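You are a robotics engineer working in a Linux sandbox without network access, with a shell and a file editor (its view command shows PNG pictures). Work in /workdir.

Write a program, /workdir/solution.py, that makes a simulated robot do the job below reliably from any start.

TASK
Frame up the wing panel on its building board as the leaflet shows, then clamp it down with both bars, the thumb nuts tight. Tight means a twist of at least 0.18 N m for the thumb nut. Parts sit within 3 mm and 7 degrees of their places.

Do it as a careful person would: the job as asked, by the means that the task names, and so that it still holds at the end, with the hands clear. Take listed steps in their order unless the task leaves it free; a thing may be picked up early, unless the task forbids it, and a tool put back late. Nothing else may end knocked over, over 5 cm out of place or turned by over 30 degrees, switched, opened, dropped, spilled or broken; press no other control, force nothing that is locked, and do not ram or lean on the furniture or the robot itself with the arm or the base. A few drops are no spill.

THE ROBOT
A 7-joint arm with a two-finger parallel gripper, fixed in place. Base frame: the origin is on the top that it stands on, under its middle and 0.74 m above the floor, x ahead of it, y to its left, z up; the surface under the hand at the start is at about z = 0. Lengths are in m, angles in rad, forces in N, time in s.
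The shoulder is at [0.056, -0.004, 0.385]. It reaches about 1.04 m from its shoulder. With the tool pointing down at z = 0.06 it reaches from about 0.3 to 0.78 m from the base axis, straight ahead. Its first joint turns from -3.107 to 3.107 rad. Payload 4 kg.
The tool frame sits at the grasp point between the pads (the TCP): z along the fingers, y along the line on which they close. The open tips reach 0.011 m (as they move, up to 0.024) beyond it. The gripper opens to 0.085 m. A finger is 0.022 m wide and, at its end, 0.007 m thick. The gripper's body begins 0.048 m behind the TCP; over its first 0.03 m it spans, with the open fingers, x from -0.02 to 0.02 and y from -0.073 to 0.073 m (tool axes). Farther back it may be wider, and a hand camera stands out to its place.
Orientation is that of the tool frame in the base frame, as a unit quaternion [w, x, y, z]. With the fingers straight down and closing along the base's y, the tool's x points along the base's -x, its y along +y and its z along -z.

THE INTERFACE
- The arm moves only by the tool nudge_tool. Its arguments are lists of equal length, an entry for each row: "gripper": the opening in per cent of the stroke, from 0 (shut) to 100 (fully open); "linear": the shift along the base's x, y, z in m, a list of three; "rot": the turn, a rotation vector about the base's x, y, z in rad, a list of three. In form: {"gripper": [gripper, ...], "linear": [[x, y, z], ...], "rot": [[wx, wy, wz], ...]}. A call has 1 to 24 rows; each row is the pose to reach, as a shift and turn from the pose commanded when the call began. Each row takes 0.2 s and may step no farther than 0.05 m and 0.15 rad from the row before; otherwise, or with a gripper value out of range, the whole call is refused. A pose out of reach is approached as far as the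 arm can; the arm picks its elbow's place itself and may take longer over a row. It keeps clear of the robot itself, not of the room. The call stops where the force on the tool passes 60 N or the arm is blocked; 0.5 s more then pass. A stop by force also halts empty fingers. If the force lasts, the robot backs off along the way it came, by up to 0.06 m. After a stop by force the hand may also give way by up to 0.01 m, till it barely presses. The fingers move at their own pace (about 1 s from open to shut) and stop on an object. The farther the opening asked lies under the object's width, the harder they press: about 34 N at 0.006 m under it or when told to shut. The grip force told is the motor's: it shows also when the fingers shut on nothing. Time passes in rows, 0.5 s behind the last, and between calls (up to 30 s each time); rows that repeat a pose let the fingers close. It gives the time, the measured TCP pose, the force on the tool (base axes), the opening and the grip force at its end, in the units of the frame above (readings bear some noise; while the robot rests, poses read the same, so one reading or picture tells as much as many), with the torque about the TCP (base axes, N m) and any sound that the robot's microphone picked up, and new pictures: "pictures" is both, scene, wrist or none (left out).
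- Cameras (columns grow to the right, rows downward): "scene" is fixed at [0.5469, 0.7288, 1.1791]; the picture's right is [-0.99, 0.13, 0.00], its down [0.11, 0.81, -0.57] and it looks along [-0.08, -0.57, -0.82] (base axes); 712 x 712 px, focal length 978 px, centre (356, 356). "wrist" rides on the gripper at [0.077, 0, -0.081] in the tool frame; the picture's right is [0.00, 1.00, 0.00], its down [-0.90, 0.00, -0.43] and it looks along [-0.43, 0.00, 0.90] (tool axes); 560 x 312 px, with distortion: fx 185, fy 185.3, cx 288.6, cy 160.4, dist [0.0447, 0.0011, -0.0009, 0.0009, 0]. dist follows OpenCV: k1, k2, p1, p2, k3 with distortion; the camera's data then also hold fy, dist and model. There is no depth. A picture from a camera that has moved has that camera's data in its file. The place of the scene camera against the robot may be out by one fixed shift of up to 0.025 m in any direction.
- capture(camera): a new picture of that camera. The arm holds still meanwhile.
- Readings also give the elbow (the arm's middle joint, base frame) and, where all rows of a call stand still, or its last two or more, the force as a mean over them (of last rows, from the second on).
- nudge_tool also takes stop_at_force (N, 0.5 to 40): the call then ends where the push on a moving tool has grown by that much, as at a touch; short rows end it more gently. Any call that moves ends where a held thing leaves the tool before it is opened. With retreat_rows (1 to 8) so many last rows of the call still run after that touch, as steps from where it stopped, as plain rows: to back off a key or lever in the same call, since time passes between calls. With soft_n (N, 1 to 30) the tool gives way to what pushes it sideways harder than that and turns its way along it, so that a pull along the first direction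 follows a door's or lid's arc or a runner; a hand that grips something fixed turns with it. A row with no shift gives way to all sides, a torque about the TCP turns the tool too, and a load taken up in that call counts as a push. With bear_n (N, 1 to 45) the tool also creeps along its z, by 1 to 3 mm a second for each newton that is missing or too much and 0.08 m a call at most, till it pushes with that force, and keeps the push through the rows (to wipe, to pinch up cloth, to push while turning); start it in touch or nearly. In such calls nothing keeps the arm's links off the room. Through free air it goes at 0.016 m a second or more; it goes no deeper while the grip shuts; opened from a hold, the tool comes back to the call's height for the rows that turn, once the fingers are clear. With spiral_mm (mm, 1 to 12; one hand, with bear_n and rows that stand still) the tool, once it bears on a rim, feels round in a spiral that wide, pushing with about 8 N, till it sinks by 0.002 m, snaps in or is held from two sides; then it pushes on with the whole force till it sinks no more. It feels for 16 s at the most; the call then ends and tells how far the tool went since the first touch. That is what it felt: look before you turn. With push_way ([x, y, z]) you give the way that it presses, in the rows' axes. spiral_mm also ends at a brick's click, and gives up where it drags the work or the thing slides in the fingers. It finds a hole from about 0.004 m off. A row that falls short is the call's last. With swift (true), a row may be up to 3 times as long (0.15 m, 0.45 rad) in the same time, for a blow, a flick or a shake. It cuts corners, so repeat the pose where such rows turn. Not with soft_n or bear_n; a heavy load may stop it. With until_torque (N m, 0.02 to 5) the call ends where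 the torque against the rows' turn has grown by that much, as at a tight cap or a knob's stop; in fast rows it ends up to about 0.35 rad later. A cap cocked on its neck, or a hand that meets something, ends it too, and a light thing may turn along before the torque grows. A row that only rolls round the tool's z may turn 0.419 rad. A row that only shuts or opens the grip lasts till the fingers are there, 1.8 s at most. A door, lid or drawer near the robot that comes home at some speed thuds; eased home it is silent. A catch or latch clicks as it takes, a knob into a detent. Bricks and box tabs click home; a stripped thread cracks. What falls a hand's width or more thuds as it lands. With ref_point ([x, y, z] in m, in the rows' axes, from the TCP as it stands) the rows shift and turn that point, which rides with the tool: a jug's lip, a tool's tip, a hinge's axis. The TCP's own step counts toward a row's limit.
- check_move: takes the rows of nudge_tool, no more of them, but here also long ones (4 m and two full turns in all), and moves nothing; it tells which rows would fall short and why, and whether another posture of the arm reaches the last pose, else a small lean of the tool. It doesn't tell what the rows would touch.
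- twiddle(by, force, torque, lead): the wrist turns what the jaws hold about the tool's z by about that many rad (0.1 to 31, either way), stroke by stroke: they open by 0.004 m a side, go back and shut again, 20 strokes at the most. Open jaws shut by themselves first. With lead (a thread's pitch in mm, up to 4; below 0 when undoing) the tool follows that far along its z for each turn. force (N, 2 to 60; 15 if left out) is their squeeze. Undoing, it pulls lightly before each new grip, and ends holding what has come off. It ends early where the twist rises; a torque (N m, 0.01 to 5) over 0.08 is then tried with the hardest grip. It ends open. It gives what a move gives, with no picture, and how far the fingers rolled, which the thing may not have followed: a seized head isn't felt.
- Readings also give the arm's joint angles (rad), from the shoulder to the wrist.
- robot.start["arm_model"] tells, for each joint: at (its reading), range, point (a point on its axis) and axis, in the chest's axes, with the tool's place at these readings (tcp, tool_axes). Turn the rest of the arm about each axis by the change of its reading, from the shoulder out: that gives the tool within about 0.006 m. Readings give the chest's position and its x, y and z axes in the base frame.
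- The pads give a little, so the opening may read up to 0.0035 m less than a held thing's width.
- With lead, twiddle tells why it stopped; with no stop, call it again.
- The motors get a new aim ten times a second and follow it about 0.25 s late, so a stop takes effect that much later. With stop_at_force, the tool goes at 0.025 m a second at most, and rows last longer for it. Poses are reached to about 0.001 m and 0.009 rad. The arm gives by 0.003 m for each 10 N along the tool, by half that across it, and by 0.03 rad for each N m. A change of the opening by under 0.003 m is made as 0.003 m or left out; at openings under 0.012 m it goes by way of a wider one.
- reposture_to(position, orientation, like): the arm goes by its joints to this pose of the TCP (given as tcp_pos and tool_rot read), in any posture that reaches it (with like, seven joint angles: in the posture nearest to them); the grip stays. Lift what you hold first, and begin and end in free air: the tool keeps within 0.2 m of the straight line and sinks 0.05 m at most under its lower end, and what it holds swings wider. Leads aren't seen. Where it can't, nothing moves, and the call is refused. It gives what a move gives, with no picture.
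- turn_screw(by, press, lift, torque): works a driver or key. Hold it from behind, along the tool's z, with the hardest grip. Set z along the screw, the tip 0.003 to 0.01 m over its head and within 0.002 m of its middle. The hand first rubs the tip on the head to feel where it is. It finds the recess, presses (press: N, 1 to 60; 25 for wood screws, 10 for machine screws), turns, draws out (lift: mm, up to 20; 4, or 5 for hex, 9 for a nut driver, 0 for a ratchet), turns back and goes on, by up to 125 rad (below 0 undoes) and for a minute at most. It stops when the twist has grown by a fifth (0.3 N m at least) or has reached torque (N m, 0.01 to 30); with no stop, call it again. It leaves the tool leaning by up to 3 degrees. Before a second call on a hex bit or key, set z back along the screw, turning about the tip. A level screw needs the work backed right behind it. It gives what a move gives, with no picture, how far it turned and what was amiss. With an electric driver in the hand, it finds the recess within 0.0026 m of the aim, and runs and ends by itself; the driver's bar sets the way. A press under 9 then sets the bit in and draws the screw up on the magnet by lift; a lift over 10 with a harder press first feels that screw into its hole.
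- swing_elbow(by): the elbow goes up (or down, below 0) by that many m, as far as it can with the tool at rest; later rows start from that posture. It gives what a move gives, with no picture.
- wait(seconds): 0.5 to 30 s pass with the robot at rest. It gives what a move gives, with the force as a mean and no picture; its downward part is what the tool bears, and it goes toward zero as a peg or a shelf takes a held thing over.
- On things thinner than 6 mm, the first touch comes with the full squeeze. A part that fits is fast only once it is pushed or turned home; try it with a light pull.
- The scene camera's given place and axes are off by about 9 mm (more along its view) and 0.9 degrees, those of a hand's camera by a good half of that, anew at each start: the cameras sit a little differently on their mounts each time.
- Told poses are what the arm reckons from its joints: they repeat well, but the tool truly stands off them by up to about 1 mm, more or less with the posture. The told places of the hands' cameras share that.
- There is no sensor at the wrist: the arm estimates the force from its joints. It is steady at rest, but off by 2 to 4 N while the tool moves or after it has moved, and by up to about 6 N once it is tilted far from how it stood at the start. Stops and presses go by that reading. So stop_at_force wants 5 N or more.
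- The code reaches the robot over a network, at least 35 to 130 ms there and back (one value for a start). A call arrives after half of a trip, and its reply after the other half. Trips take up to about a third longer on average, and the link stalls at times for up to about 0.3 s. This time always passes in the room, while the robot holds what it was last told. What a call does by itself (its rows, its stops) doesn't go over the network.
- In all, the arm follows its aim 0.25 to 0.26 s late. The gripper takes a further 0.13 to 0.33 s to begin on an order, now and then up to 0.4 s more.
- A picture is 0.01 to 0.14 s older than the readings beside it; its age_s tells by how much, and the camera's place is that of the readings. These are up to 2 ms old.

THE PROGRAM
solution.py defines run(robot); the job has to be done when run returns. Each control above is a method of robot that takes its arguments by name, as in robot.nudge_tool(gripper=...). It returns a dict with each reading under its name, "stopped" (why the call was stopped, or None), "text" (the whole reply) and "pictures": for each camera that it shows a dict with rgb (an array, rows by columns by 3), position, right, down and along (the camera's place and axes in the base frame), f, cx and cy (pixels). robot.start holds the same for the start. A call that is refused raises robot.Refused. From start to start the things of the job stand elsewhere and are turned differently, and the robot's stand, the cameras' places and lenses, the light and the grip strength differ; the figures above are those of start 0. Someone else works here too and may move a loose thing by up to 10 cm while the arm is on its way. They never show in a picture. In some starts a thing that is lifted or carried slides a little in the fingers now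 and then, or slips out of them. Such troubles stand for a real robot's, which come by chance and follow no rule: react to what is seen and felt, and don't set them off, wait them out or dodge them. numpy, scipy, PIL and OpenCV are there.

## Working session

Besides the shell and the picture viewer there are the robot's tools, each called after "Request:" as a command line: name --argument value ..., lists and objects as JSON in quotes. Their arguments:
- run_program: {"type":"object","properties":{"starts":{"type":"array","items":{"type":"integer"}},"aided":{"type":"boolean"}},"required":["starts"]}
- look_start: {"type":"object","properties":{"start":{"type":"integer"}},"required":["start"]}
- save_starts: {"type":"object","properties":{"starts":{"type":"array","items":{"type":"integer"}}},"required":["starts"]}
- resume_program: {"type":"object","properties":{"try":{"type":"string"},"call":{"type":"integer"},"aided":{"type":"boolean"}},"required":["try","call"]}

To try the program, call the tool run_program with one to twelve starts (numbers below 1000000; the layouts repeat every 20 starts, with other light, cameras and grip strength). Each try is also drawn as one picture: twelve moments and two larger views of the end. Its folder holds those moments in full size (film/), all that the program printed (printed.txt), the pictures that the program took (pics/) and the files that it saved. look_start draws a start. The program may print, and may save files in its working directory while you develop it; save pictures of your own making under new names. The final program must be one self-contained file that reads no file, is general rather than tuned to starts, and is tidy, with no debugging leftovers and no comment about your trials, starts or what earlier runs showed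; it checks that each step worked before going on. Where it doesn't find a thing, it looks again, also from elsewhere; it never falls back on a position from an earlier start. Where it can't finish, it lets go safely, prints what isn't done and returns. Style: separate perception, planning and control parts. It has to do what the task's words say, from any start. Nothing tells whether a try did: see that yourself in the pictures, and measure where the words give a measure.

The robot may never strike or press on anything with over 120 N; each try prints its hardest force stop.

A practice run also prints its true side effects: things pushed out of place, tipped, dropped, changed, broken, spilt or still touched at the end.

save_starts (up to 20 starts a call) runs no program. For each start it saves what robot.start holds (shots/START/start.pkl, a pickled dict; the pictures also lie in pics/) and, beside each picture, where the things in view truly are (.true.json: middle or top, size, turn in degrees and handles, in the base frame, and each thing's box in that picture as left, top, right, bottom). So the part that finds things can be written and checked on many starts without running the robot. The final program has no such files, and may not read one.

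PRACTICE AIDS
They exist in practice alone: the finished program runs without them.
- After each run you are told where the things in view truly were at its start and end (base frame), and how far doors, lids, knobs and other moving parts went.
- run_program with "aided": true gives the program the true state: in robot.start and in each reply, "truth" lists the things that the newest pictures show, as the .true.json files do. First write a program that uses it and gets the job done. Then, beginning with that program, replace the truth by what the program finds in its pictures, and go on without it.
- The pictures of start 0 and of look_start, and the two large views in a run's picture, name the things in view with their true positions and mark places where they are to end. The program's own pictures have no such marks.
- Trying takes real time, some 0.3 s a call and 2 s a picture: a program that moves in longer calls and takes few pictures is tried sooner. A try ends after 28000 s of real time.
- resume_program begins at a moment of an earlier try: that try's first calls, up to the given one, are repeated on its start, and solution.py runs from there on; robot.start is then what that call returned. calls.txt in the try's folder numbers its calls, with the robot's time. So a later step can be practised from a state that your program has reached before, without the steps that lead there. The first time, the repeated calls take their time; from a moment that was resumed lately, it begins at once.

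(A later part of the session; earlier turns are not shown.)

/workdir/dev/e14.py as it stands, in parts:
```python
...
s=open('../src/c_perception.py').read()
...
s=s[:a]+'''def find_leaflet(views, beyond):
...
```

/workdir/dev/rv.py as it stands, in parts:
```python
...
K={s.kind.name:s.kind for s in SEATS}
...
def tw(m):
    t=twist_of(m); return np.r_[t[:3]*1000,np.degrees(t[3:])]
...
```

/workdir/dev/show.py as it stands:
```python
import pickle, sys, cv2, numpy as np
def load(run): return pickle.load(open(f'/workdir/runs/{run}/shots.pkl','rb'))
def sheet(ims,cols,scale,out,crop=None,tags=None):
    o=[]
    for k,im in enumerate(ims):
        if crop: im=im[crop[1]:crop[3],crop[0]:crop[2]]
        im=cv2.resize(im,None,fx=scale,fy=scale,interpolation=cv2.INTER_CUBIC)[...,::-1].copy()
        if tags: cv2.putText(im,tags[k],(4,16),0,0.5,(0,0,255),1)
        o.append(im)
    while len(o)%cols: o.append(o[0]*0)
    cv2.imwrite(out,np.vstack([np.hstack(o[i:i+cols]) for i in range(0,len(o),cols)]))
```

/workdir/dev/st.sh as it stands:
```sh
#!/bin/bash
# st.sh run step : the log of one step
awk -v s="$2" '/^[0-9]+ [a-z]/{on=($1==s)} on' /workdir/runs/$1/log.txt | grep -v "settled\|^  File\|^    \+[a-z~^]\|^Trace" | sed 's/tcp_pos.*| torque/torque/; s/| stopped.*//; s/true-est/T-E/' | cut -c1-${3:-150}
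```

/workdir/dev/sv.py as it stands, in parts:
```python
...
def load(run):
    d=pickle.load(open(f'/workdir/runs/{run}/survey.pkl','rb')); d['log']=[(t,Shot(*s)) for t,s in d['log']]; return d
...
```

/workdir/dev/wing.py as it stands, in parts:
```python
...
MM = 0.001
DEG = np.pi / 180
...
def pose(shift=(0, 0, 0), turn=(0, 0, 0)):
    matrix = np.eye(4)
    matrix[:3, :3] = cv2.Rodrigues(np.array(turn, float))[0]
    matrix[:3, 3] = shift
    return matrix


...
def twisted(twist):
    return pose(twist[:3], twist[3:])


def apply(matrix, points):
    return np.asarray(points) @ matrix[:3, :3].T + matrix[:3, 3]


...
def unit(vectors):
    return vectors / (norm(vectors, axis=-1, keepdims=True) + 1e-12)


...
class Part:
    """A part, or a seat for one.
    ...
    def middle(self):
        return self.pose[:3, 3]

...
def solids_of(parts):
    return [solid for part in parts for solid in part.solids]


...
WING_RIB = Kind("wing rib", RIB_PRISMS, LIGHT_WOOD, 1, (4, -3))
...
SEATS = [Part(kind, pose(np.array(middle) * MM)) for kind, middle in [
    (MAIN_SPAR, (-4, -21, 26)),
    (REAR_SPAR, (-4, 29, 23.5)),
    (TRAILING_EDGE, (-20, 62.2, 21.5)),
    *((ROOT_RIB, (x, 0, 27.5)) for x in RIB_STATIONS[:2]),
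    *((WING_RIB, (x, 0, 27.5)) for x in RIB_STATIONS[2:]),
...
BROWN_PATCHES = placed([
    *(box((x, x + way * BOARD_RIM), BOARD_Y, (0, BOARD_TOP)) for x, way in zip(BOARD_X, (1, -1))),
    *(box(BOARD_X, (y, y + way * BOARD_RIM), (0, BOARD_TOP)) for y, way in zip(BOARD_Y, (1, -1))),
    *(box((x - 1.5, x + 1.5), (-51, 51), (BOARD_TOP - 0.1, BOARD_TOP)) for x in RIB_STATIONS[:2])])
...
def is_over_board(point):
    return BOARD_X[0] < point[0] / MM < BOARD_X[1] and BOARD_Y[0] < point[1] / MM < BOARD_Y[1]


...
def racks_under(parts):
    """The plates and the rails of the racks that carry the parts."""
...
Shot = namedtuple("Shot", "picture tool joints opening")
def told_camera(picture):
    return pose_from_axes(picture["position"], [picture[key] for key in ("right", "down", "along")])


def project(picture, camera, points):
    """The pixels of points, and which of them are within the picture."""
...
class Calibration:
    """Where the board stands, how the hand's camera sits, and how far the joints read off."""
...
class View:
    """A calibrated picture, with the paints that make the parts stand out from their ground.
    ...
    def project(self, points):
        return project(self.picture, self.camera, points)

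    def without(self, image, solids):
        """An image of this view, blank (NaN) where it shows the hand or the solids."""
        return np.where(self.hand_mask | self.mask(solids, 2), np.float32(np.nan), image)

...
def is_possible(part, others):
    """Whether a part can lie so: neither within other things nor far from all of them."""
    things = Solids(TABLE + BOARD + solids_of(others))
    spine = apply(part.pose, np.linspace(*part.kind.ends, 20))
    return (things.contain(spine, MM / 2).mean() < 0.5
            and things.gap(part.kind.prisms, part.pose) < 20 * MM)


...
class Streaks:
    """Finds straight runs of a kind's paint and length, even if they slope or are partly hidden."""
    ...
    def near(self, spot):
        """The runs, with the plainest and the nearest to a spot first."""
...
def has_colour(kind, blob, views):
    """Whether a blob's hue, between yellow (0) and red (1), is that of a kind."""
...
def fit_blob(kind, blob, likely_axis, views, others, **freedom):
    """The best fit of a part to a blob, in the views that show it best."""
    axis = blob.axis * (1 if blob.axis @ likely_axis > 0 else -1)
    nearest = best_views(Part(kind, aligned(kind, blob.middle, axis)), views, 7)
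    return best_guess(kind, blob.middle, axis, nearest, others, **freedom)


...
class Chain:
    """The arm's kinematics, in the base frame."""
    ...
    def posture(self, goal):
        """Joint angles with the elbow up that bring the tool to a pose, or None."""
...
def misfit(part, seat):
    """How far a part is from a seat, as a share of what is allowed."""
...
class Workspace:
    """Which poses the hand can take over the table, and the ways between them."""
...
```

View /workdir/v/a.png

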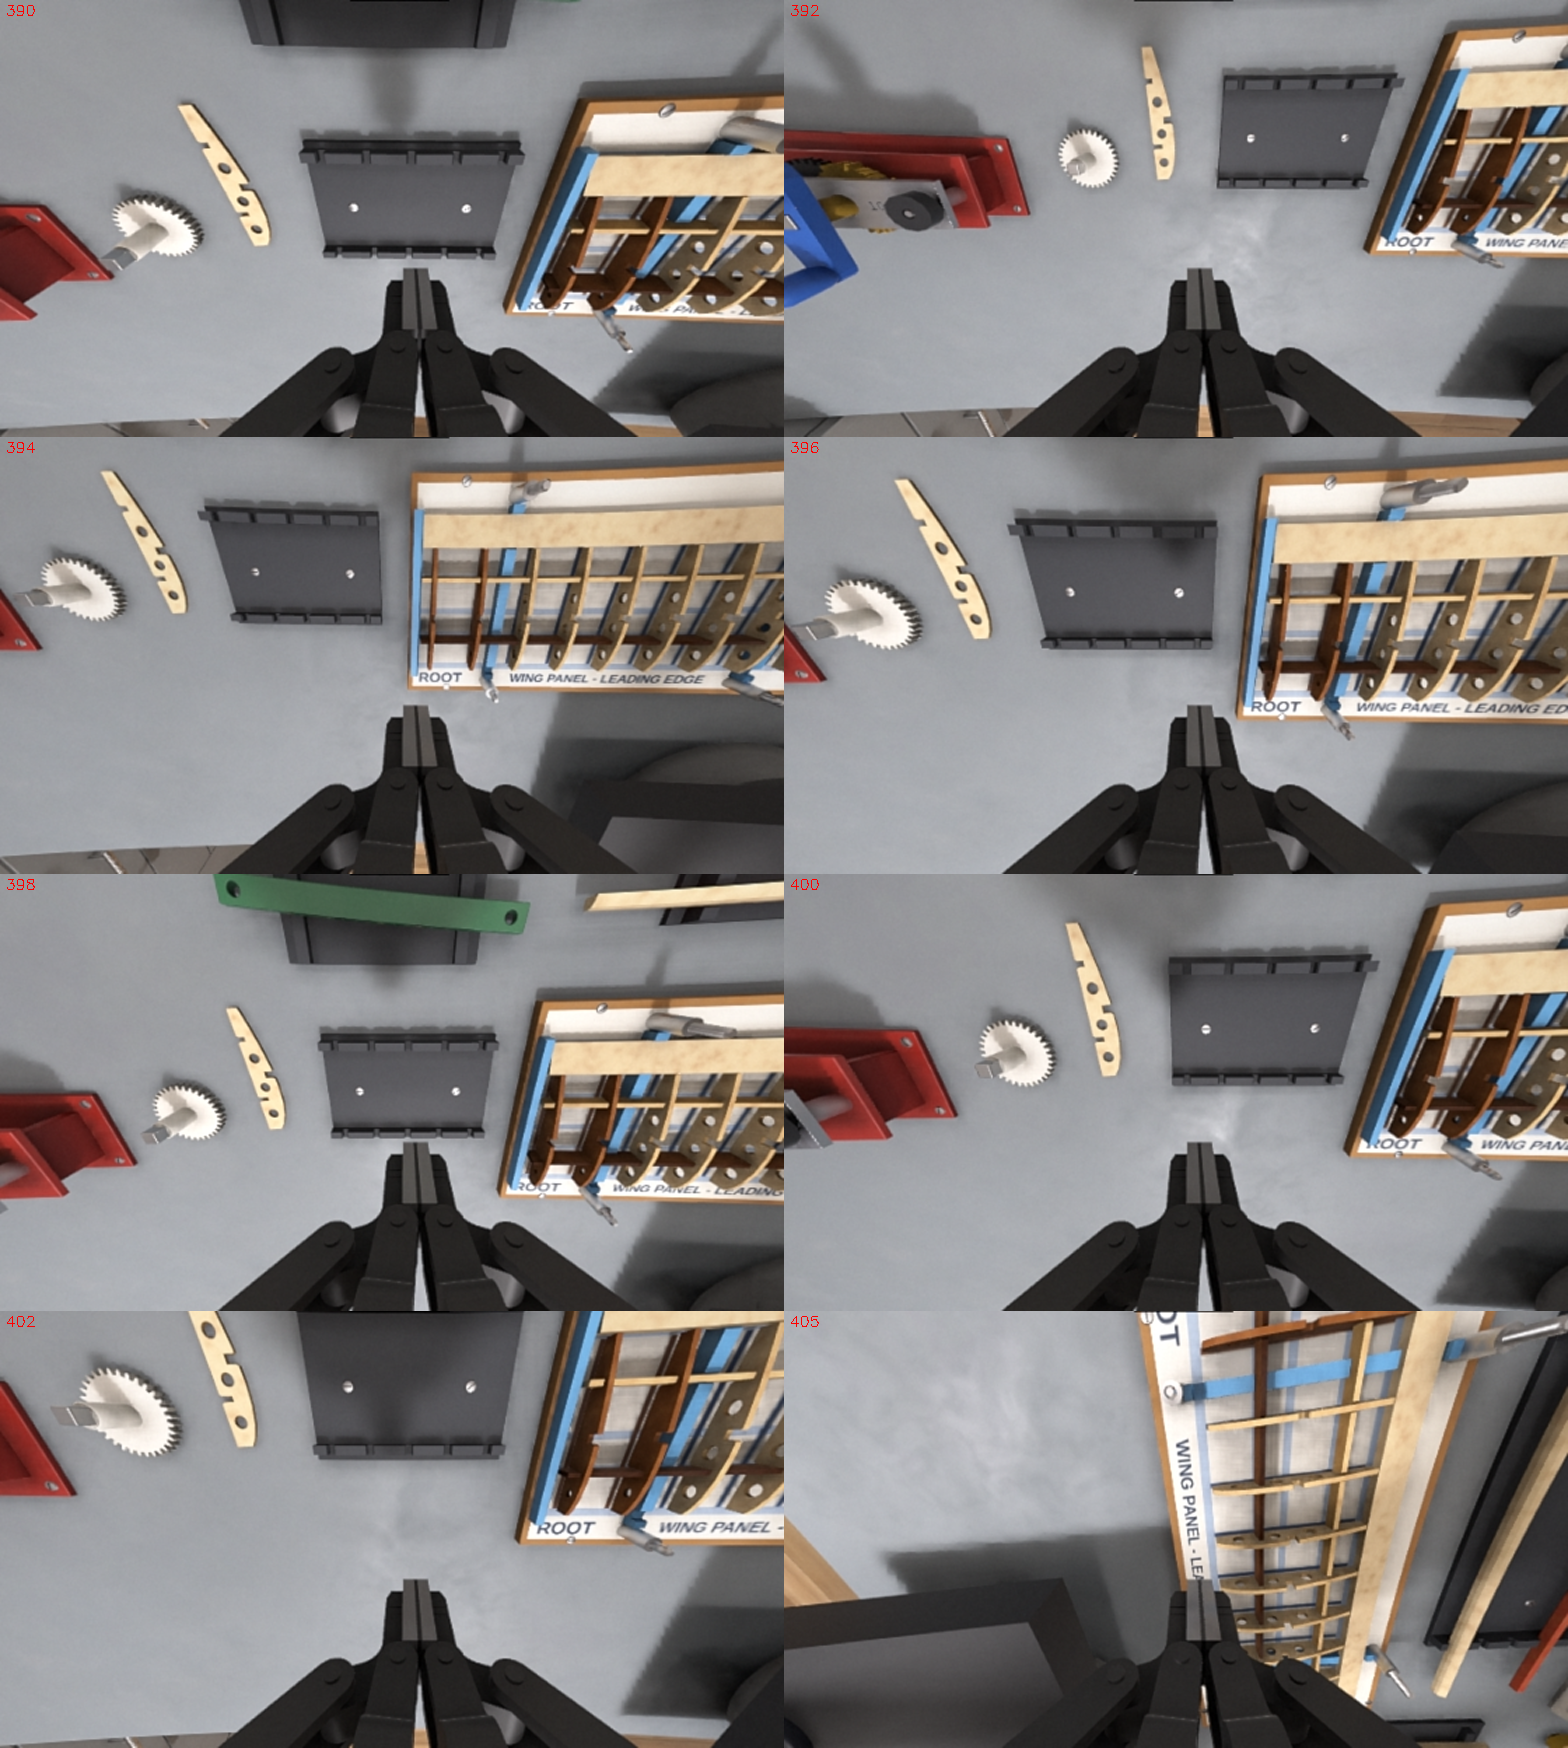

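```bash
cd /workdir; sed -n 190,330p src/c_perception.py; cd dev; grep -v misfit ../runs/037_start134/log.txt | cut -c1-130 | awk '/^5 /{on=1} /^8 /{on=0} on' | head -90
```

```text
            pixels, within = project(shot.picture, seen.camera, spots)
            columns, rows = pixels[within].round().astype(int).T
            colours.extend(shot.picture["rgb"][rows, columns].astype(float))
        colours = np.array([colour for colour in colours if colour.min() > 0.75 * colour.max() > 60])
        unclipped = colours[colours.max(axis=1) < 250]
        colours = unclipped if len(unclipped) >= 8 else colours
        return np.median(colours / colours[:, 1:2], axis=0) * np.median(colours[:, 1])


class Calibration:
    """Where the board stands, how the hand's camera sits, and how far the joints read off."""

    # Spreads of the camera's mount, of the board's pose and of the joints' offsets.
    SPREAD = np.r_[[0.007] * 3, [0.01] * 3, 0.03, 0.03, 0.0005, 0.0003, 0.0003, 0.05, [0.0015] * 7]
    SIGHTING_FLOOR = np.diag(np.r_[[0.0001] * 3, [0.0003] * 3] ** 2)

    def __init__(self, chain, board):
        self.chain, self.board = chain, board
        self.mount, self.offsets = np.eye(4), np.zeros(7)
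        self.white = np.full(3, 255.0)

    def from_told(self, joints):
        """Takes told poses at about these joint angles to the board frame."""
        tool, slopes = self.chain.forward(joints)
        error = slopes @ self.offsets
        return inv(self.board) @ pose(tool[:3, 3] + error[:3], error[3:]) @ pose(-tool[:3, 3])

    def camera(self, shot):
        return self.from_told(shot.joints) @ told_camera(shot.picture) @ self.mount

    def fit(self, sightings):
        """Fits itself to pairs of a wrist shot and a sighting; gives each pair's miss."""
        level = pose((*self.board[:2, 3], 0), heading_of(self.board[:3, 0]) * Z)
        weights = [np.linalg.cholesky(inv(inv(seen.information) + self.SIGHTING_FLOOR)).T
                   for _, seen in sightings]

        def misses(scaled):
            values = scaled * self.SPREAD
            self.mount, self.offsets = twisted(values[:6]), values[12:]
            self.board = level @ twisted(values[6:12])
            return [twist_of(inv(seen.camera) @ self.camera(shot)) for shot, seen in sightings]

        def residuals(scaled):
            return np.concatenate([w @ miss for w, miss in zip(weights, misses(scaled))] + [scaled])

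        best = least_squares(residuals, np.zeros(len(self.SPREAD))).x
        best = least_squares(residuals, best, loss="soft_l1", f_scale=2.0).x
        return norm(np.array(misses(best))[:, :3], axis=1)


class View:
    """A calibrated picture, with the paints that make the parts stand out from their ground.

    An overexposed red or blue is made up from the other colours, as it would be in light wood.
    Where a nut mirrors a lamp it loses its colour, and the glare stands in for that.
    """

    def __init__(self, shot, calibration):
        self.picture, self.camera = shot.picture, calibration.camera(shot)
        self.eye = self.camera[:3, 3]
        self.tool = calibration.from_told(shot.joints) @ shot.tool
        self.rgb = cv2.GaussianBlur(shot.picture["rgb"].astype(np.float32), (0, 0), 0.5)
        self.glare = (self.rgb[..., 1] - 220) / 150
        burnt = np.clip((self.rgb - 238) / 12, 0, 1)
        self.rgb /= calibration.white
        red, green, blue = np.moveaxis(self.rgb, -1, 0)
        red = red + burnt[..., 0] * np.maximum(green + 0.55 * (green - blue) - red, 0)
        blue = blue + burnt[..., 2] * np.maximum(np.minimum(red, green) - blue, 0)
        rival = np.maximum(red, blue)
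        self.paints = {"warm": (red - blue) / (red + blue + 0.4),
                       "green": 1.5 * (green - rival) / (green + rival + 0.4)}
        hand = finger_prisms(round(shot.opening, 3)) + finger_prisms(0) * (shot.opening < 5 * MM)
        self.hand = Solids(placed(hand, self.tool))
        self.hand_mask = self.mask(placed(hand, self.tool), 2)

    def project(self, points):
        return project(self.picture, self.camera, points)

    def without(self, image, solids):
        """An image of this view, blank (NaN) where it shows the hand or the solids."""
        return np.where(self.hand_mask | self.mask(solids, 2), np.float32(np.nan), image)

    def mask(self, solids, grow):
        """The pixels that placed prisms cover, widened by some pixels."""
        covered = np.zeros(self.rgb.shape[:2], np.uint8)
        shares = np.linspace(0, 1, 9)[:, None, None]
        for prism, at in solids:
            starts, ends = (apply(at, [edge[k] for edge in prism.edges]) for k in (0, 1))
            points = starts + shares * (ends - starts)
            ahead = (points - self.eye) @ self.camera[:3, 2] > 0.01
            pixels = np.clip(self.project(points)[0], -2000, 2000).round().astype(np.int32)
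            pieces = [pixels[k:k + 2][ahead[k:k + 2]] for k in range(8)]
            if np.ptp(prism.corners, axis=0).max() < 0.15:
                pieces = [pixels[ahead]]
            for piece in pieces:
                if len(piece) > 2:
                    cv2.fillConvexPoly(covered, cv2.convexHull(piece), 1)
        return cv2.dilate(covered, np.ones((2 * grow + 1,) * 2, np.uint8)) > 0


class Surroundings:
    """What may hide a part in a picture, or stand behind it in the same paint."""

    def __init__(self, parts, paint):
        self.alike = Solids(BROWN_PATCHES + solids_of(p for p in parts if p.kind.paint == paint))
        self.hiding = Solids(BOARD + solids_of(parts))


class Outline:
    """The points of a part's silhouette that a view shows against a plain ground."""

    LEAST_CONTRAST = 0.035

    def __init__(self, view, part, surroundings):
        kind, self.view, self.paint = part.kind, view, view.paints[part.kind.paint]
        if kind is NUT:
            self.paint = np.maximum(self.paint, view.glare)
        rays = kind.points - apply(inv(part.pose), view.eye)
        rim = ((kind.faces * rays).sum(axis=1) < 0) != ((kind.other_faces * rays).sum(axis=1) < 0)
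        outward = unit(np.cross(rays, kind.tangents))
        outward *= np.sign((outward * (kind.faces + kind.other_faces)).sum(axis=1))[:, None]
        rim &= view.project(apply(part.pose, kind.points))[1]
        points, outward = kind.points[rim], outward[rim]
        pixel = norm(rays[rim], axis=1, keepdims=True) / view.picture["f"]
        inner, outer = (apply(part.pose, points + k * pixel * outward) - view.eye for k in (-1, 2))
        plain = np.isinf(Solids(part.solids).entry(view.eye, outer).min(axis=0))
        plain &= np.isinf(surroundings.alike.entry(view.eye, outer, 0.7 * MM).min(axis=0))
        for solids, ray in itertools.product((surroundings.hiding, view.hand), (inner, outer)):
            plain &= solids.entry(view.eye, ray, 0.5 * MM).min(axis=0) > 0.985
        self.points, self.outward = points[plain], outward[plain]
        self.tangents = kind.tangents[rim][plain]

    def measure(self, at, reach):
        """How many pixels out each edge lies, whether it shows, and its motion with the part."""
        here, along, out = (self.view.project(apply(at, self.points + 0.2 * MM * way))[0]
                            for way in (0, self.tangents, self.outward))
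        normals = unit(along - here)[:, ::-1] * (1, -1)
        zoom = ((out - here) * normals).sum(axis=1, keepdims=True) / (0.2 * MM)
        normals *= np.sign(zoom)
        offsets = np.arange(-reach - 1, reach + 1.1, 0.5)
        profiles = sample(self.paint, here[:, None] + offsets[:, None] * normals[:, None])
5 wing rib call 223 t 347.2
   grasp [-244.4 30.1 17.4] [-0.0 4.0 21.1 89.9 -0.0 -0.0 14.0 0.0]
   fit take_aim #75 1.00 74 [0.3 -0.5 -0.1 0.0 -0.0 0.0] 
   settled [0.1 -0.6 0.3 0.2 -0.0 -0.1]
   touch [-0.3 -0.6 -0.4] [-2.8 -0.8 2.7]  call 228
   shut 2.7
   held #76 [-0.0 0.8 0.0 0.0 0.0 0.0] 
   settled [-0.1 0.8 -0.3 -0.2 -0.3 -0.1]
   touch [-0.6 -0.4 1.8] [-4.9 -1.2 6.9]  call 237
   fit locate #79 0.92 160 [-111.1 0.5 27.4 -0.0 -0.0 -0.1] stance 0 
6 wing rib call 244 t 371.9
   grasp [-6.2 159.6 34.4] [-0.0 4.0 21.1 -179.8 -0.0 0.0 14.0 0.0]
   fit take_aim #80 1.00 37 [-6.3 -0.2 0.0 -0.0 0.0 -0.0] 
   settled [-0.3 0.0 0.1 -0.0 -0.1 -0.2]
   touch [-0.9 -0.2 -0.2] [-1.7 -0.8 2.4]  call 250
   shut 0.0
   DROPPED the fingers did not shut on the part call 254
   fit locate #83 0.83 85 [-3.4 150.1 14.3 0.0 0.0 90.0] stance 0 
   fit locate #93 0.82 31 [5.5 37.6 34.8 -23.6 23.7 87.7] stance 0 
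   SEARCH [5.5 37.6 34.8 -23.6 23.7 87.7]
   grasp [5.5 37.6 34.8] [-0.0 4.0 21.1 179.9 -30.2 0.1 14.0 0.0]
   fit take_aim #94 1.00 33 [0.9 -0.0 -0.0 0.0 0.0 -0.0] 
   settled [0.5 -0.1 -0.4 0.1 0.2 -0.0]
   touch [0.6 -0.3 -0.6] [-0.1 -0.8 1.4]  call 288
   shut 0.0
   DROPPED the fingers did not shut on the part call 292
   fit locate #97 0.81 55 [3.9 33.6 34.5 -18.9 28.0 85.6] stance 0 
   fit locate #103 0.75 36 [21.9 46.0 17.5 -67.4 -71.2 -69.7] stance 1 
   SEARCH [21.9 46.0 17.5 -67.4 -71.2 -69.7]
   CLEARING [-120.0 -170.0] 4
   CLEARING [-120.0 -170.0] 4
   DRAG balks 2 (array([51.8, 34.7, 44.7]), array([-96.0, 0.0])) (array([51.8, 34.7, 44.7]), array([24.0, -0.0]))
   touch [0.1 -0.2 3.4] [-3.1 -0.6 2.0] stop call 315
   shut 0.0
   WAY drag
   fit locate #106 0.66 45 [40.2 58.3 38.9 33.6 18.8 -90.0] stance 0 
   grasp [40.2 58.3 38.9] [0.0 -8.0 21.1 176.9 32.9 -10.2 14.0 12.0]
   fit take_aim #107 1.00 34 [-0.1 -0.0 -0.0 0.0 0.0 0.3] 
   settled [-0.2 -0.5 -0.2 0.1 0.3 0.2]
   touch [0.1 -0.2 0.4] [-4.3 0.2 2.2]  call 333
   shut 0.0
   DROPPED the fingers did not shut on the part call 337
   fit locate #110 0.71 60 [39.8 60.1 39.4 33.5 17.5 -89.5] stance 0 
   grasp [39.8 60.1 39.4] [0.0 4.0 21.1 177.5 32.1 -10.8 14.0 0.0]
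   fit take_aim #111 1.00 36 [0.7 -0.0 0.0 0.0 -0.0 -0.3] 
   settled [-0.3 -0.3 -0.1 0.2 0.2 0.1]
   touch [0.2 0.2 -0.1] [-2.6 0.7 2.5]  call 350
   shut 0.0
   DROPPED the fingers did not shut on the part call 354
   fit locate #114 0.72 58 [36.4 60.5 39.3 33.1 16.4 -90.0] stance 0 
   fit locate #124 0.86 128 [270.9 30.2 17.5 -0.0 -0.0 -0.1] stance 0 
   SEARCH [270.9 30.2 17.5 -0.0 -0.0 -0.1]
   grasp [-297.8 30.3 18.2] [-0.0 4.0 21.1 90.0 -0.0 -0.0 14.0 0.0]
   fit take_aim #125 0.96 71 [-0.2 -1.5 -0.0 0.0 -0.0 -0.0] 
   settled [0.0 -0.2 -0.3 0.1 -0.2 -0.2]
   touch [-0.7 -0.3 -0.4] [-2.0 -0.9 2.0]  call 388
   shut 2.7
   held #126 [0.1 1.3 -0.0 -0.0 -0.0 -0.0] 
   settled [-0.4 -0.1 -0.0 0.1 -0.1 -0.2]
   touch [-0.6 -0.1 2.8] [-1.6 -1.1 6.0]  call 394
   fit locate #129 0.88 153 [-73.4 0.6 27.0 -0.0 -0.0 -0.2] stance 0 
7 wing rib call 401 t 604.2
   grasp [244.1 30.2 17.5] [-0.0 4.0 21.1 89.9 -0.0 0.0 14.0 0.0]
   fit take_aim #130 0.97 72 [0.1 -0.3 -0.1 0.0 -0.0 0.0] 
   settled [-0.5 0.2 0.3 0.0 -0.1 -0.1]
   touch [-0.5 0.5 0.4] [-2.0 0.0 2.5]  call 405
   shut 2.7
   held #131 [0.1 0.1 -0.0 -0.0 -0.0 -0.0] 
   settled [-0.2 -0.3 0.0 0.1 -0.1 -0.2]
   touch [-0.1 -0.1 1.7] [-0.5 -1.6 3.2]  call 411
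   fit locate #134 0.91 157 [-35.2 0.3 26.9 -0.0 -0.0 -0.1] stance 0 
```

```bash
cd /workdir/dev; cat ../runs/037_start123/pics/392_wrist.json; grep -n "Shot\b" wing.py | head; grep -n "def told_camera" -A8 wing.py; grep -n "def shoot" -A10 wing.py; python - <<'E'
import pickle
d=pickle.load(open('/workdir/runs/037_start123/state12.pkl','rb'))
print(d.keys()); print({k:type(v) for k,v in d.items()}); print(d['cal'].keys(), d['cal']['white'])
E
```

```text
{"position": [0.3206, 0.5574, 0.2473], "right": [0.0034, -1.0, -0.0004], "down": [-0.9023, -0.0033, 0.4311], "along": [-0.4311, -0.0011, -0.9023], "f": 185.0, "cx": 288.6, "cy": 160.4, "fy": 185.3, "dist": [0.0447, 0.0011, -0.0009, 0.0009, 0], "model": "radial", "age_s": 0.031}456:Shot = namedtuple("Shot", "picture tool joints opening")
1581:        return Shot(self.capture("wrist"), self.told, self.joints, self.width)
459:def told_camera(picture):
460-    return pose_from_axes(picture["position"], [picture[key] for key in ("right", "down", "along")])
461-
462-
463-def project(picture, camera, points):
464-    """The pixels of points, and which of them are within the picture."""
465-    local = (points - camera[:3, 3]) @ camera[:3, :3]
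466-    x, y = np.moveaxis(local[..., :2] / np.maximum(local[..., 2:], 1e-3), -1, 0)
467-    k1, k2, p1, p2, k3 = picture.get("dist", np.zeros(5))
1580:    def shoot(self):
1581-        return Shot(self.capture("wrist"), self.told, self.joints, self.width)
1582-
1583-    def _take(self, reading, aim=None):
1584-        """Takes in the reply to a move; gives False if the move was stopped."""
1585-        self.reading, stopped = reading, reading["stopped"]
1586-        self.aim = self.told if stopped or aim is None else aim
1587-        if stopped and "left the tool" in stopped:
1588-            raise Setback("the part slipped out of the fingers")
1589-        return not stopped
1590-
dict_keys(['cal', 'leaflet', 'home', 'parts', 'aim', 'opening', 'start', 'TB', 'n'])
{'cal': <class 'dict'>, 'leaflet': <class 'tuple'>, 'home': <class 'list'>, 'parts': <class 'list'>, 'aim': <class 'numpy.ndarray'>, 'opening': <class 'float'>, 'start': <class 'dict'>, 'TB': <class 'numpy.ndarray'>, 'n': <class 'int'>}
dict_keys(['board', 'mount', 'offsets', 'white']) [229.53569512 220.         210.02262443]
```

```bash
cd /workdir/dev; cat > pv.py <<'E'
# views rebuilt from a run's pics folder
import pickle,json,glob,os
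from rv import *
_S=pickle.load(open('/workdir/shots/0/start.pkl','rb'))
def _tool(s):
    from scipy.spatial.transform import Rotation
    q=s['tool_rot']; m=np.eye(4); m[:3,:3]=Rotation.from_quat([*q[1:],q[0]]).as_matrix(); m[:3,3]=s['tcp_pos']; return m
class Pics:
    def __init__(s,name,state=None):
        s.name=name; s._v={}
        d=s.state=pickle.load(open(f'/workdir/runs/{name}/state{state}.pkl','rb'))
        s.chain=Chain(d['start']); s.cal=Calibration(s.chain,None); s.cal.__dict__.update(d['cal'])
        s.space=Workspace(s.chain,s.cal.board,d['leaflet'])
        s.space.plates,s.space.rails=racks_under([Part(K[n],p) for n,p in d['home']])
        s.mount=inv(_tool(d['start']))@told_camera(s.pic(0))
    def pic(s,n):
        p=json.load(open(f'/workdir/runs/{s.name}/pics/{n:03d}_wrist.json'))
        p={k:np.array(v) if isinstance(v,list) else v for k,v in p.items()}
        p['rgb']=cv2.imread(f'/workdir/runs/{s.name}/pics/{n:03d}_wrist.png')[...,::-1].copy(); return p
    def view(s,n,opening=0.0):
        if n not in s._v:
            p=s.pic(n); tool=told_camera(p)@inv(s.mount)
            s._v[n]=View(Shot(p,tool,s.chain.posture(tool),opening),s.cal)
        return s._v[n]
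E
cat > t110.py <<'E'
from pv import *
R=Pics('037_start123',12)
parts=[Part(K[n],p) for n,p in R.state['parts']]
lost=[p for p in parts if p.kind is WING_RIB and p.middle[0]<-0.3][0]
known=[p for p in parts if p is not lost]
lost.pose=pose(np.array([-296.7,29.4,78.5])*MM)
views=[R.view(n) for n in (390,392,394,396,398,400,402)]
bl=Streaks(WING_RIB,views,known,lost.middle[:2],(0.34,0.26)).near(lost.middle)
for b in bl[:8]:
    hc=has_colour(WING_RIB,b,views)
    f=fit_blob(WING_RIB,b,lost.axis,views,known)
    print(b.middle*1000,b.axis,hc,tw(f.part.pose),round(f.support,2),f.matches,is_possible(f.part,known))
    points = b.middle + np.linspace(-0.4, 0.4, 25)[:, None] * b.length * b.axis
    cs=[]
    for view in views:
        pixels, within = view.project(points)
        columns, rows = pixels[within & (unit(view.eye - points)[:, 2] > 0.8)].round().astype(int).T
        cs.append(view.rgb[rows, columns][view.paints["warm"][rows, columns] > 0.1])
    c=np.concatenate(cs); 
    if len(c): r,g,b_=c.mean(0); print('    ',len(c),c.mean(0)*R.cal.white,(r-g)/(r-b_))
E
python t110.py
```

```text
Traceback (most recent call last):
  File "/workdir/dev/t110.py", line 3, in <module>
    parts=[Part(K[n],p) for n,p in R.state['parts']]
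                            ^^^
ValueError: too many values to unpack (expected 2)
```

```bash
cd /workdir/dev; sed -i "s/for n,p in R.state\['parts'\]/for n,p,*_ in R.state['parts']/" t110.py; python t110.py
```

```text
[-415.04   47.48    2.  ] [-0.19  0.98  0.  ] True [-415.74   43.26    0.62   -3.48   94.11    3.11] 0.93 460 True
     22 [238.95 211.85 169.34] 0.3326216
[-574.29   12.59   39.48] [0.82 0.39 0.43] False [-583.47    8.85   32.96  -17.63  -73.46  -79.89] 0.32 62 True
[-593.83    8.38   23.08] [0.87 0.26 0.43] False [-597.02    5.33   28.38   85.04   74.92  -38.44] 0.46 69 True
[-559.2   -27.72   36.92] [0.82 0.39 0.43] False [-554.57  -23.3    37.35   84.63   89.79   -7.34] 0.32 82 True
[-572.21   19.25   19.21] [-0.93  0.1  -0.37] False [-591.07   17.58    7.72   57.47  -66.5    80.71] 0.49 105 True
     4 [134.88  39.99  34.54] 0.9590283
[-543.59  -10.74   16.69] [0.26 0.87 0.43] False [-538.21   -2.02   21.79  -18.65 -154.14  -40.89] 0.29 107 True
     14 [147.12  49.07  44.07] 0.96927863
[-560.96   -2.23   47.14] [-0.64  0.64 -0.43] False [-553.67  -15.4    51.57  -17.39   51.6     9.58] 0.28 67 False
[-130.54   35.4    -2.42] [ 0.99  0.   -0.15] False [-129.83   35.58    1.11 -123.31 -121.73   10.89] 0.17 8 False
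     9 [116.6   80.2   52.27] 0.5535804
```

```bash
cd /workdir/dev; grep -n "class Solids" -A62 wing.py; cat t100.py | head -50; cat t101.py | head -40
```

```text
143:class Solids:
144-    """Placed prisms, stacked so that rays and gaps are worked out for all of them at once."""
145-
146-    FAR = 25 * MM
147-
148-    def __init__(self, placed):
149-        corners = max(len(prism.corners) for prism, _ in placed)
150-        faces = max(len(prism.levels) for prism, _ in placed)
151-        self.corners = np.array([np.resize(apply(at, prism.corners), (corners, 3))
152-                                 for prism, at in placed])
153-        self.normals = np.array([np.resize(prism.normals @ at[:3, :3].T, (faces, 3))
154-                                 for prism, at in placed])
155-        self.levels = (self.corners @ self.normals.transpose(0, 2, 1)).max(axis=1)
156-        self.lows = self.corners.min(axis=1) - self.FAR
157-        self.highs = self.corners.max(axis=1) + self.FAR
158-
159-    def entry(self, origin, rays, grow=0.0):
160-        """Where each ray enters each solid, as a share of the ray; infinite if it misses."""
161-        rate = self.normals @ rays.T
162-        rate[np.abs(rate) < 1e-12] = 1e-12
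163-        share = (self.levels + grow - self.normals @ origin)[..., None] / rate
164-        enter = np.where(rate < 0, share, 0).max(axis=1)
165-        leave = np.where(rate > 0, share, np.inf).min(axis=1)
166-        return np.where(enter < leave, enter, np.inf)
167-
168-    def gap(self, prisms, at):
169-        """A lower bound for the distance from these solids to the prisms placed at a pose."""
170-        gaps = [self.FAR]
171-        for prism in prisms:
172-            corners = apply(at, prism.corners)
173-            near = ((corners.min(axis=0) < self.highs) & (corners.max(axis=0) > self.lows)).all(axis=1)
174-            if near.any():
175-                normals = prism.normals @ at[:3, :3].T
176-                ours = (self.normals[near] @ corners.T).min(axis=2) - self.levels[near]
177-                theirs = (self.corners[near] @ normals.T).min(axis=1)
178-                theirs -= (corners @ normals.T).max(axis=0)
179-                gaps.append(np.maximum(ours.max(axis=1), theirs.max(axis=1)).min())
180-        return min(gaps)
181-
182-    def contain(self, points, grow):
183-        """Which of the points lie in any of these solids, each grown by some distance."""
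184-        return ((self.normals @ points.T).T < self.levels.T + grow).all(axis=1).any(axis=1)
185-
186-    def top_at(self, point):
187-        """The height of the highest of these solids over or under a point."""
188-        return 1 - self.entry(np.r_[point[:2], 1], -Z[None]).min()
189-
190-
191-def placed(prisms, at=np.eye(4)):
192-    return [(prism, at) for prism in prisms]
193-
194-
195-# ======================================================================================
196-# The kit, the workplace and the hand
197-# ======================================================================================
198-
199-# A way for a part to rest: turn takes its frame to one with z up, in which the rest is given.
200-Stance = namedtuple("Stance", "turn length width height hold")
201-
202-
203-class Kind:
204-    """A kind of part. Its frame is at its middle, with the axes that it has on the board.
205-
# regression: seat checks
from rv import *
import sys,re,time
for name in sys.argv[1:]:
    R=Run(name); L=open('../runs/%s/log.txt'%name).read().split('\n'); step=None; line=name[-3:]; bad=[]
    for k,l in enumerate(L[:-1]):
        m=re.match(r'(\d+) (main|rear|trail|lead|top|root|wing|tip|bar|thumb)',l)
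        if m: step=int(m.group(1))
        m=re.match(r'   fit locate #(\d+) ([\d.]+) (\d+) (.*)',l); n=re.match(r'   misfit ([\d.]+)',L[k+1])
        if m and (n and float(n.group(1))<3 or name[-3:] in('111','137') and m.group(1)=='100') and step not in(5,6,7,9,10,11):
            seat=SEATS[step]; i=int(m.group(1)); idx=range(i-(4 if seat.kind.is_long else 2),i+1)
            parts=R.parts(i); me=min((p for p in parts if p.kind is seat.kind),key=lambda p:norm(p.middle-seat.middle)); others=[p for p in parts if p is not me]
            f=refit(seat,[R.view(j) for j in idx],others,R.space.clutter(others).ground); R._v={}
            line+=' %d:%d/%d'%(step,100*worth_of(f),100*f.strain)
            if misfit(f.part,seat)>0.9: bad.append('     #%d step %d %s'%(i,step,tw(inv(seat.pose)@f.part.pose)))
    print(line,*bad,sep='\n',flush=True)
from rv import *
import sys,time
for name in sys.argv[1:]:
    R=Run(name); n=sum(s[0] is None for s in R.S); views=[R.view(i) for i in range(n)]; t=time.time()
    leaf=find_leaflet(views,0.25); parts=[p for p in find_kit(views,*Lookout.TABLE_AREA) if R.space.is_on_table(p.middle)]
    for p in parts: p.pose=rest_fit(p,best_views(p,views,9),[q for q in parts if q is not p],2*MM).part.pose
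    home=[Part(K[k],p) for k,p in R.state['home']]
    worst=[]
    for p in parts:
        h=min(home,key=lambda h:norm(h.middle-p.middle)+(h.kind is not p.kind)); d=norm(h.middle-p.middle)*1000
        if d>0.5 or (p.kind not in(NUT,BAR,STRINGER) and p.pose[0,0]<0.99): worst.append((p.kind.name,(p.middle*1000).round(1),round(d,1)))
    print(name,len(parts),np.round(leaf,3),np.round(R.state['leaflet'],3),worst,round(time.time()-t),flush=True)
```

```bash
cd /workdir/dev; cat > t111.py <<'E'
from pv import *
import sys,re
def news(part,views,others):
    kind=part.kind
    spine=np.outer(kind.points@kind.axis,kind.axis)
    points=apply(part.pose,spine*0.95+0.6*(kind.points-spine))
    vals=[]
    for view in views:
        image=view.without(view.paints[kind.paint],BROWN_PATCHES+solids_of(others))
        pixels,within=view.project(points)
        columns,rows=pixels[within].round().astype(int).T
        vals.append(image[rows,columns])
    vals=np.concatenate(vals)
    return len(vals),np.isfinite(vals).mean(),(vals>0.05).sum()/max(np.isfinite(vals).sum(),1)
def P(t):
    t=np.array(t); return twisted(np.r_[t[:3]*MM,t[3:]*DEG])
if __name__=='__main__':
  for name in sys.argv[1:]:
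    if not os.path.exists(f'../runs/{name}/shots.pkl'): continue
    try: R=Run(name)
    except Exception as e: continue
    L=[l for l in open('../runs/%s/log.txt'%name).read().split('\n')]
    for k,l in enumerate(L[:-1]):
        m=re.match(r'(\d+) (main|rear|trail|lead|top|root|wing|tip|bar|thumb)',l)
        if m: step=int(m.group(1))
        m=re.match(r'   fit locate #(\d+) ([\d.]+) (\d+) \[(.*)\]',l)
        if m and float(m.group(2))>0.6:
            seat=SEATS[step]; part=Part(seat.kind,P(list(map(float,m.group(4).split()))))
            if misfit(part,seat)<1 and step not in(): continue
            i=int(m.group(1)); idx=range(i-(3 if seat.kind.is_long else 1),i+1)
            parts=R.parts(i); 
            cands=[p for p in parts if p.kind is seat.kind and not any(np.allclose(p.pose,s.pose) for s in SEATS[:step])]
            if not cands: continue
            home=[p for k_,p in R.state.get('home',[])]
            moved=[p for p in cands if not any(np.allclose(p.pose,h) for h in home)] or cands
            me=min(moved,key=lambda p:norm(p.middle-part.middle)); others=[p for p in parts if p is not me]
            n=news(part,[R.view(j) for j in idx],others); R._v={}
            nxt=next((x.strip() for x in L[k+1:] if re.match(r'   (shut|SEARCH)',x) and not x.startswith('   SEARCH')),'')
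            print(name[:3],name[9:],step,'#%d'%i,m.group(2),m.group(3),np.round(part.middle*1000),'n %d free %.2f painted %.2f'%n,'B' if is_over_board(part.middle) else '',nxt,flush=True)
E
(timeout 170 python t111.py $(cd ../runs; ls -d 037* 036* ) > /tmp/a1.txt 2>&1 &  timeout 170 python t111.py $(cd ../runs; ls -d 032* 029* 028* 027*) > /tmp/a2.txt 2>&1; wait); wc -l /tmp/a1.txt /tmp/a2.txt; cat /tmp/a1.txt /tmp/a2.txt | awk '{f=0;p=0; for(i=1;i<=NF;i++){if($i=="free")f=$(i+1); if($i=="painted")p=$(i+1)}; if(f*p<0.55 || p<0.8) print}' | cut -c1-110
```

```text
  72 /tmp/a1.txt
   5 /tmp/a2.txt
  77 total
036 111 13 #108 0.81 69 [-18. -52.  21.] n 640 free 0.33 painted 0.74 B shut 6.7
036 111 13 #114 0.68 108 [-31. -51.  24.] n 643 free 0.40 painted 0.82 B shut 6.7
036 112 9 #98 0.91 71 [216.  24.   9.] n 328 free 0.54 painted 0.99  shut 2.6
036 119 13 #107 0.84 31 [-17.   8.   9.] n 610 free 0.27 painted 0.00 B shut 0.0
036 119 13 #115 0.93 38 [-1. 30. 26.] n 569 free 0.00 painted 0.00 B shut 0.0
036 119 13 #123 0.71 36 [-19.  -9.  15.] n 571 free 0.32 painted 0.50 B shut 0.0
036 119 13 #128 0.61 36 [-20.  11.  14.] n 589 free 0.29 painted 0.01 B shut 0.0
036 119 13 #136 0.65 31 [ -8. -10.  15.] n 623 free 0.22 painted 0.55 B shut 0.0
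036 119 13 #144 0.78 36 [-18. -10.  14.] n 657 free 0.18 painted 0.58 B shut 0.0
036 119 13 #149 0.62 45 [-20.  -8.  15.] n 580 free 0.29 painted 0.46 B shut 0.0
036 119 13 #157 0.73 40 [-11. -10.  15.] n 647 free 0.21 painted 0.61 B shut 0.0
036 119 13 #174 0.61 35 [-20. -10.  15.] n 588 free 0.31 painted 0.60 B shut 0.0
036 119 13 #206 0.76 32 [-18.  -9.  15.] n 632 free 0.17 painted 0.59 B shut 0.0
036 119 13 #211 0.63 42 [-25. -11.  18.] n 603 free 0.23 painted 0.46 B shut 0.0
036 119 13 #223 0.81 35 [-25.  -8.  15.] n 594 free 0.28 painted 0.48 B shut 0.0
036 119 13 #236 0.69 33 [-18. -10.  15.] n 630 free 0.20 painted 0.65 B shut 0.0
036 119 13 #241 0.71 50 [-19.  -9.  16.] n 563 free 0.31 painted 0.52 B shut 0.0
036 119 13 #314 0.91 51 [-19. 152.  12.] n 678 free 0.00 painted 0.00  shut 5.9
036 119 15 #354 0.87 144 [182.   4.  32.] n 394 free 0.54 painted 1.00 B shut 36.5
036 119 15 #359 0.83 135 [181.   4.  32.] n 394 free 0.49 painted 1.00 B shut 35.9
036 119 15 #364 0.90 139 [181.   5.  32.] n 394 free 0.52 painted 1.00 B shut 36.5
036 137 13 #108 0.83 72 [-21. -52.  22.] n 596 free 0.39 painted 0.89 B shut 6.8
036 137 13 #122 0.73 69 [-17. -53.  23.] n 617 free 0.40 painted 0.82 B shut 6.1
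037 121 1 #38 0.66 120 [-41. 179.  78.] n 620 free 0.04 painted 0.00  shut 2.8
037 127 13 #108 0.81 110 [-20. 150.  18.] n 598 free 0.62 painted 0.75  shut 6.0
037 128 15 #116 0.93 146 [182.   4.  32.] n 394 free 0.50 painted 1.00 B shut 36.1
037 128 15 #143 0.96 155 [182.   2.  32.] n 394 free 0.44 painted 1.00 B shut 36.1
037 134 1 #44 0.68 118 [-44. 183.  76.] n 582 free 0.06 painted 0.00  shut 3.2
037 134 6 #83 0.83 85 [ -3. 150.  14.] n 328 free 0.00 painted 0.00  shut 0.0
037 134 6 #93 0.82 31 [ 6. 38. 35.] n 288 free 0.08 painted 0.00 B shut 0.0
037 134 6 #97 0.81 55 [ 4. 34. 34.] n 328 free 0.21 painted 0.00 B shut 0.0
037 134 6 #103 0.75 36 [22. 46. 18.] n 328 free 0.17 painted 0.00 B shut 0.0
037 134 6 #106 0.66 45 [40. 58. 39.] n 280 free 0.16 painted 0.00 B shut 0.0
037 134 6 #110 0.71 60 [40. 60. 39.] n 328 free 0.09 painted 0.00 B shut 0.0
037 134 6 #114 0.72 58 [36. 60. 39.] n 328 free 0.07 painted 0.00 B shut 2.7
Traceback (most recent call last):
  File "/workdir/dev/t111.py", line 28, in <module>
    seat=SEATS[step]; part=Part(seat.kind,P(list(map(float,m.group(4).split()))))
               ^^^^
NameError: name 'step' is not defined
```

```bash
cd /workdir/dev; grep " 1[89] #" /tmp/a1.txt | cut -c1-100 | head; for r in $(cd ../runs; ls -d 03[2-7]* 02[7-9]*); do [ -f ../runs/$r/log.txt ] && ./st.sh $r 15 170 | grep -E "grasp \[|shut|DROPPED" | awk -v r=$r '/grasp/{split($0,a,/[\[\] ]+/); on=(a[5]<8); if(on) printf("\n%s %s ",r,$0); next} on{printf("|%s",substr($0,4,22))}'; done | cut -c1-190; echo
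```

```text
032_start107    grasp [446.9 147.7 5.1] [-0.0 23.8 24.4 138.9 -3.3 -3.8 48.1 0.0] |DROPPED the part slipp|shut 0.0|DROPPED the part slipp|shut 0.0
032_start107    grasp [443.6 144.9 5.6] [-0.0 23.8 24.4 136.8 -3.4 -3.6 48.1 0.0] |DROPPED the part slipp|DROPPED the part slipp|shut 0.0
032_start107    grasp [441.0 142.3 5.5] [-0.0 46.9 24.0 137.6 -1.7 -1.8 48.1 0.0] |shut 30.4|DROPPED the fingers di
032_start107    grasp [442.7 143.3 5.4] [-0.0 1.6 25.1 135.7 -7.0 -7.2 48.1 0.0] |shut 36.8
033_start20    grasp [-225.1 -169.7 4.8] [-0.0 22.9 24.0 83.1 -2.5 0.3 48.1 0.0] |shut 36.5
033_start20    grasp [-225.5 -168.7 4.7] [-0.0 22.9 24.0 84.8 -2.5 0.2 48.1 0.0] |shut 35.9
033_start20    grasp [-225.3 -169.7 4.6] [-0.0 22.9 24.0 82.6 -2.5 0.3 48.1 0.0] |shut 36.5
033_start20    grasp [-225.2 -169.6 4.7] [-0.0 22.9 24.0 83.0 -2.5 0.3 48.1 0.0] |shut 35.9
033_start25    grasp [474.7 109.7 5.3] [-0.0 22.0 23.6 -31.6 0.0 0.0 48.1 0.0] |shut 35.9|shut 35.9|DROPPED the part has t
033_start25    grasp [474.4 108.5 5.4] [-0.0 22.0 23.6 -32.3 0.0 0.0 48.1 0.0] |shut 35.9
033_start28    grasp [440.5 145.3 5.6] [-0.0 23.8 24.4 -38.5 3.1 3.9 48.1 0.0] |DROPPED the part slipp|shut 0.0
033_start28    grasp [456.6 162.7 5.4] [-0.0 23.8 24.4 -53.8 4.0 3.0 48.1 0.0] |shut 36.0
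036_start119    grasp [479.9 153.0 6.3] [-0.0 22.9 24.0 -38.2 1.5 2.0 48.1 0.0] |DROPPED the part slipp|shut 0.0|DROPPED the part slipp|shut 0.0
036_start119    grasp [487.5 163.1 5.8] [-0.0 22.9 24.0 -44.3 1.7 1.8 48.1 0.0] |shut 35.9
036_start119    grasp [475.0 144.1 6.0] [-0.0 22.9 24.0 -35.2 1.4 2.0 48.1 0.0] |shut 0.0|DROPPED the fingers di
036_start119    grasp [480.1 151.7 6.0] [-0.0 22.9 24.0 -40.9 1.6 1.9 48.1 0.0] |shut 35.9
037_start128    grasp [440.4 145.3 5.3] [-0.0 23.8 24.4 -39.0 3.1 3.9 48.1 0.0] |DROPPED the part slipp|shut 0.0|DROPPED the part slipp|shut 0.0
037_start128    grasp [449.0 156.1 5.7] [-0.0 23.8 24.4 -50.1 3.8 3.2 48.1 0.0] |shut 2.0|DROPPED the fingers di
037_start128    grasp [457.0 163.2 5.4] [-0.0 46.9 24.0 -56.9 2.1 1.4 48.1 0.0] |shut 30.4|DROPPED the fingers di
037_start128    grasp [455.1 162.6 4.8] [-0.0 1.6 25.1 -58.6 8.5 5.2 48.1 0.0] |shut 36.7
```

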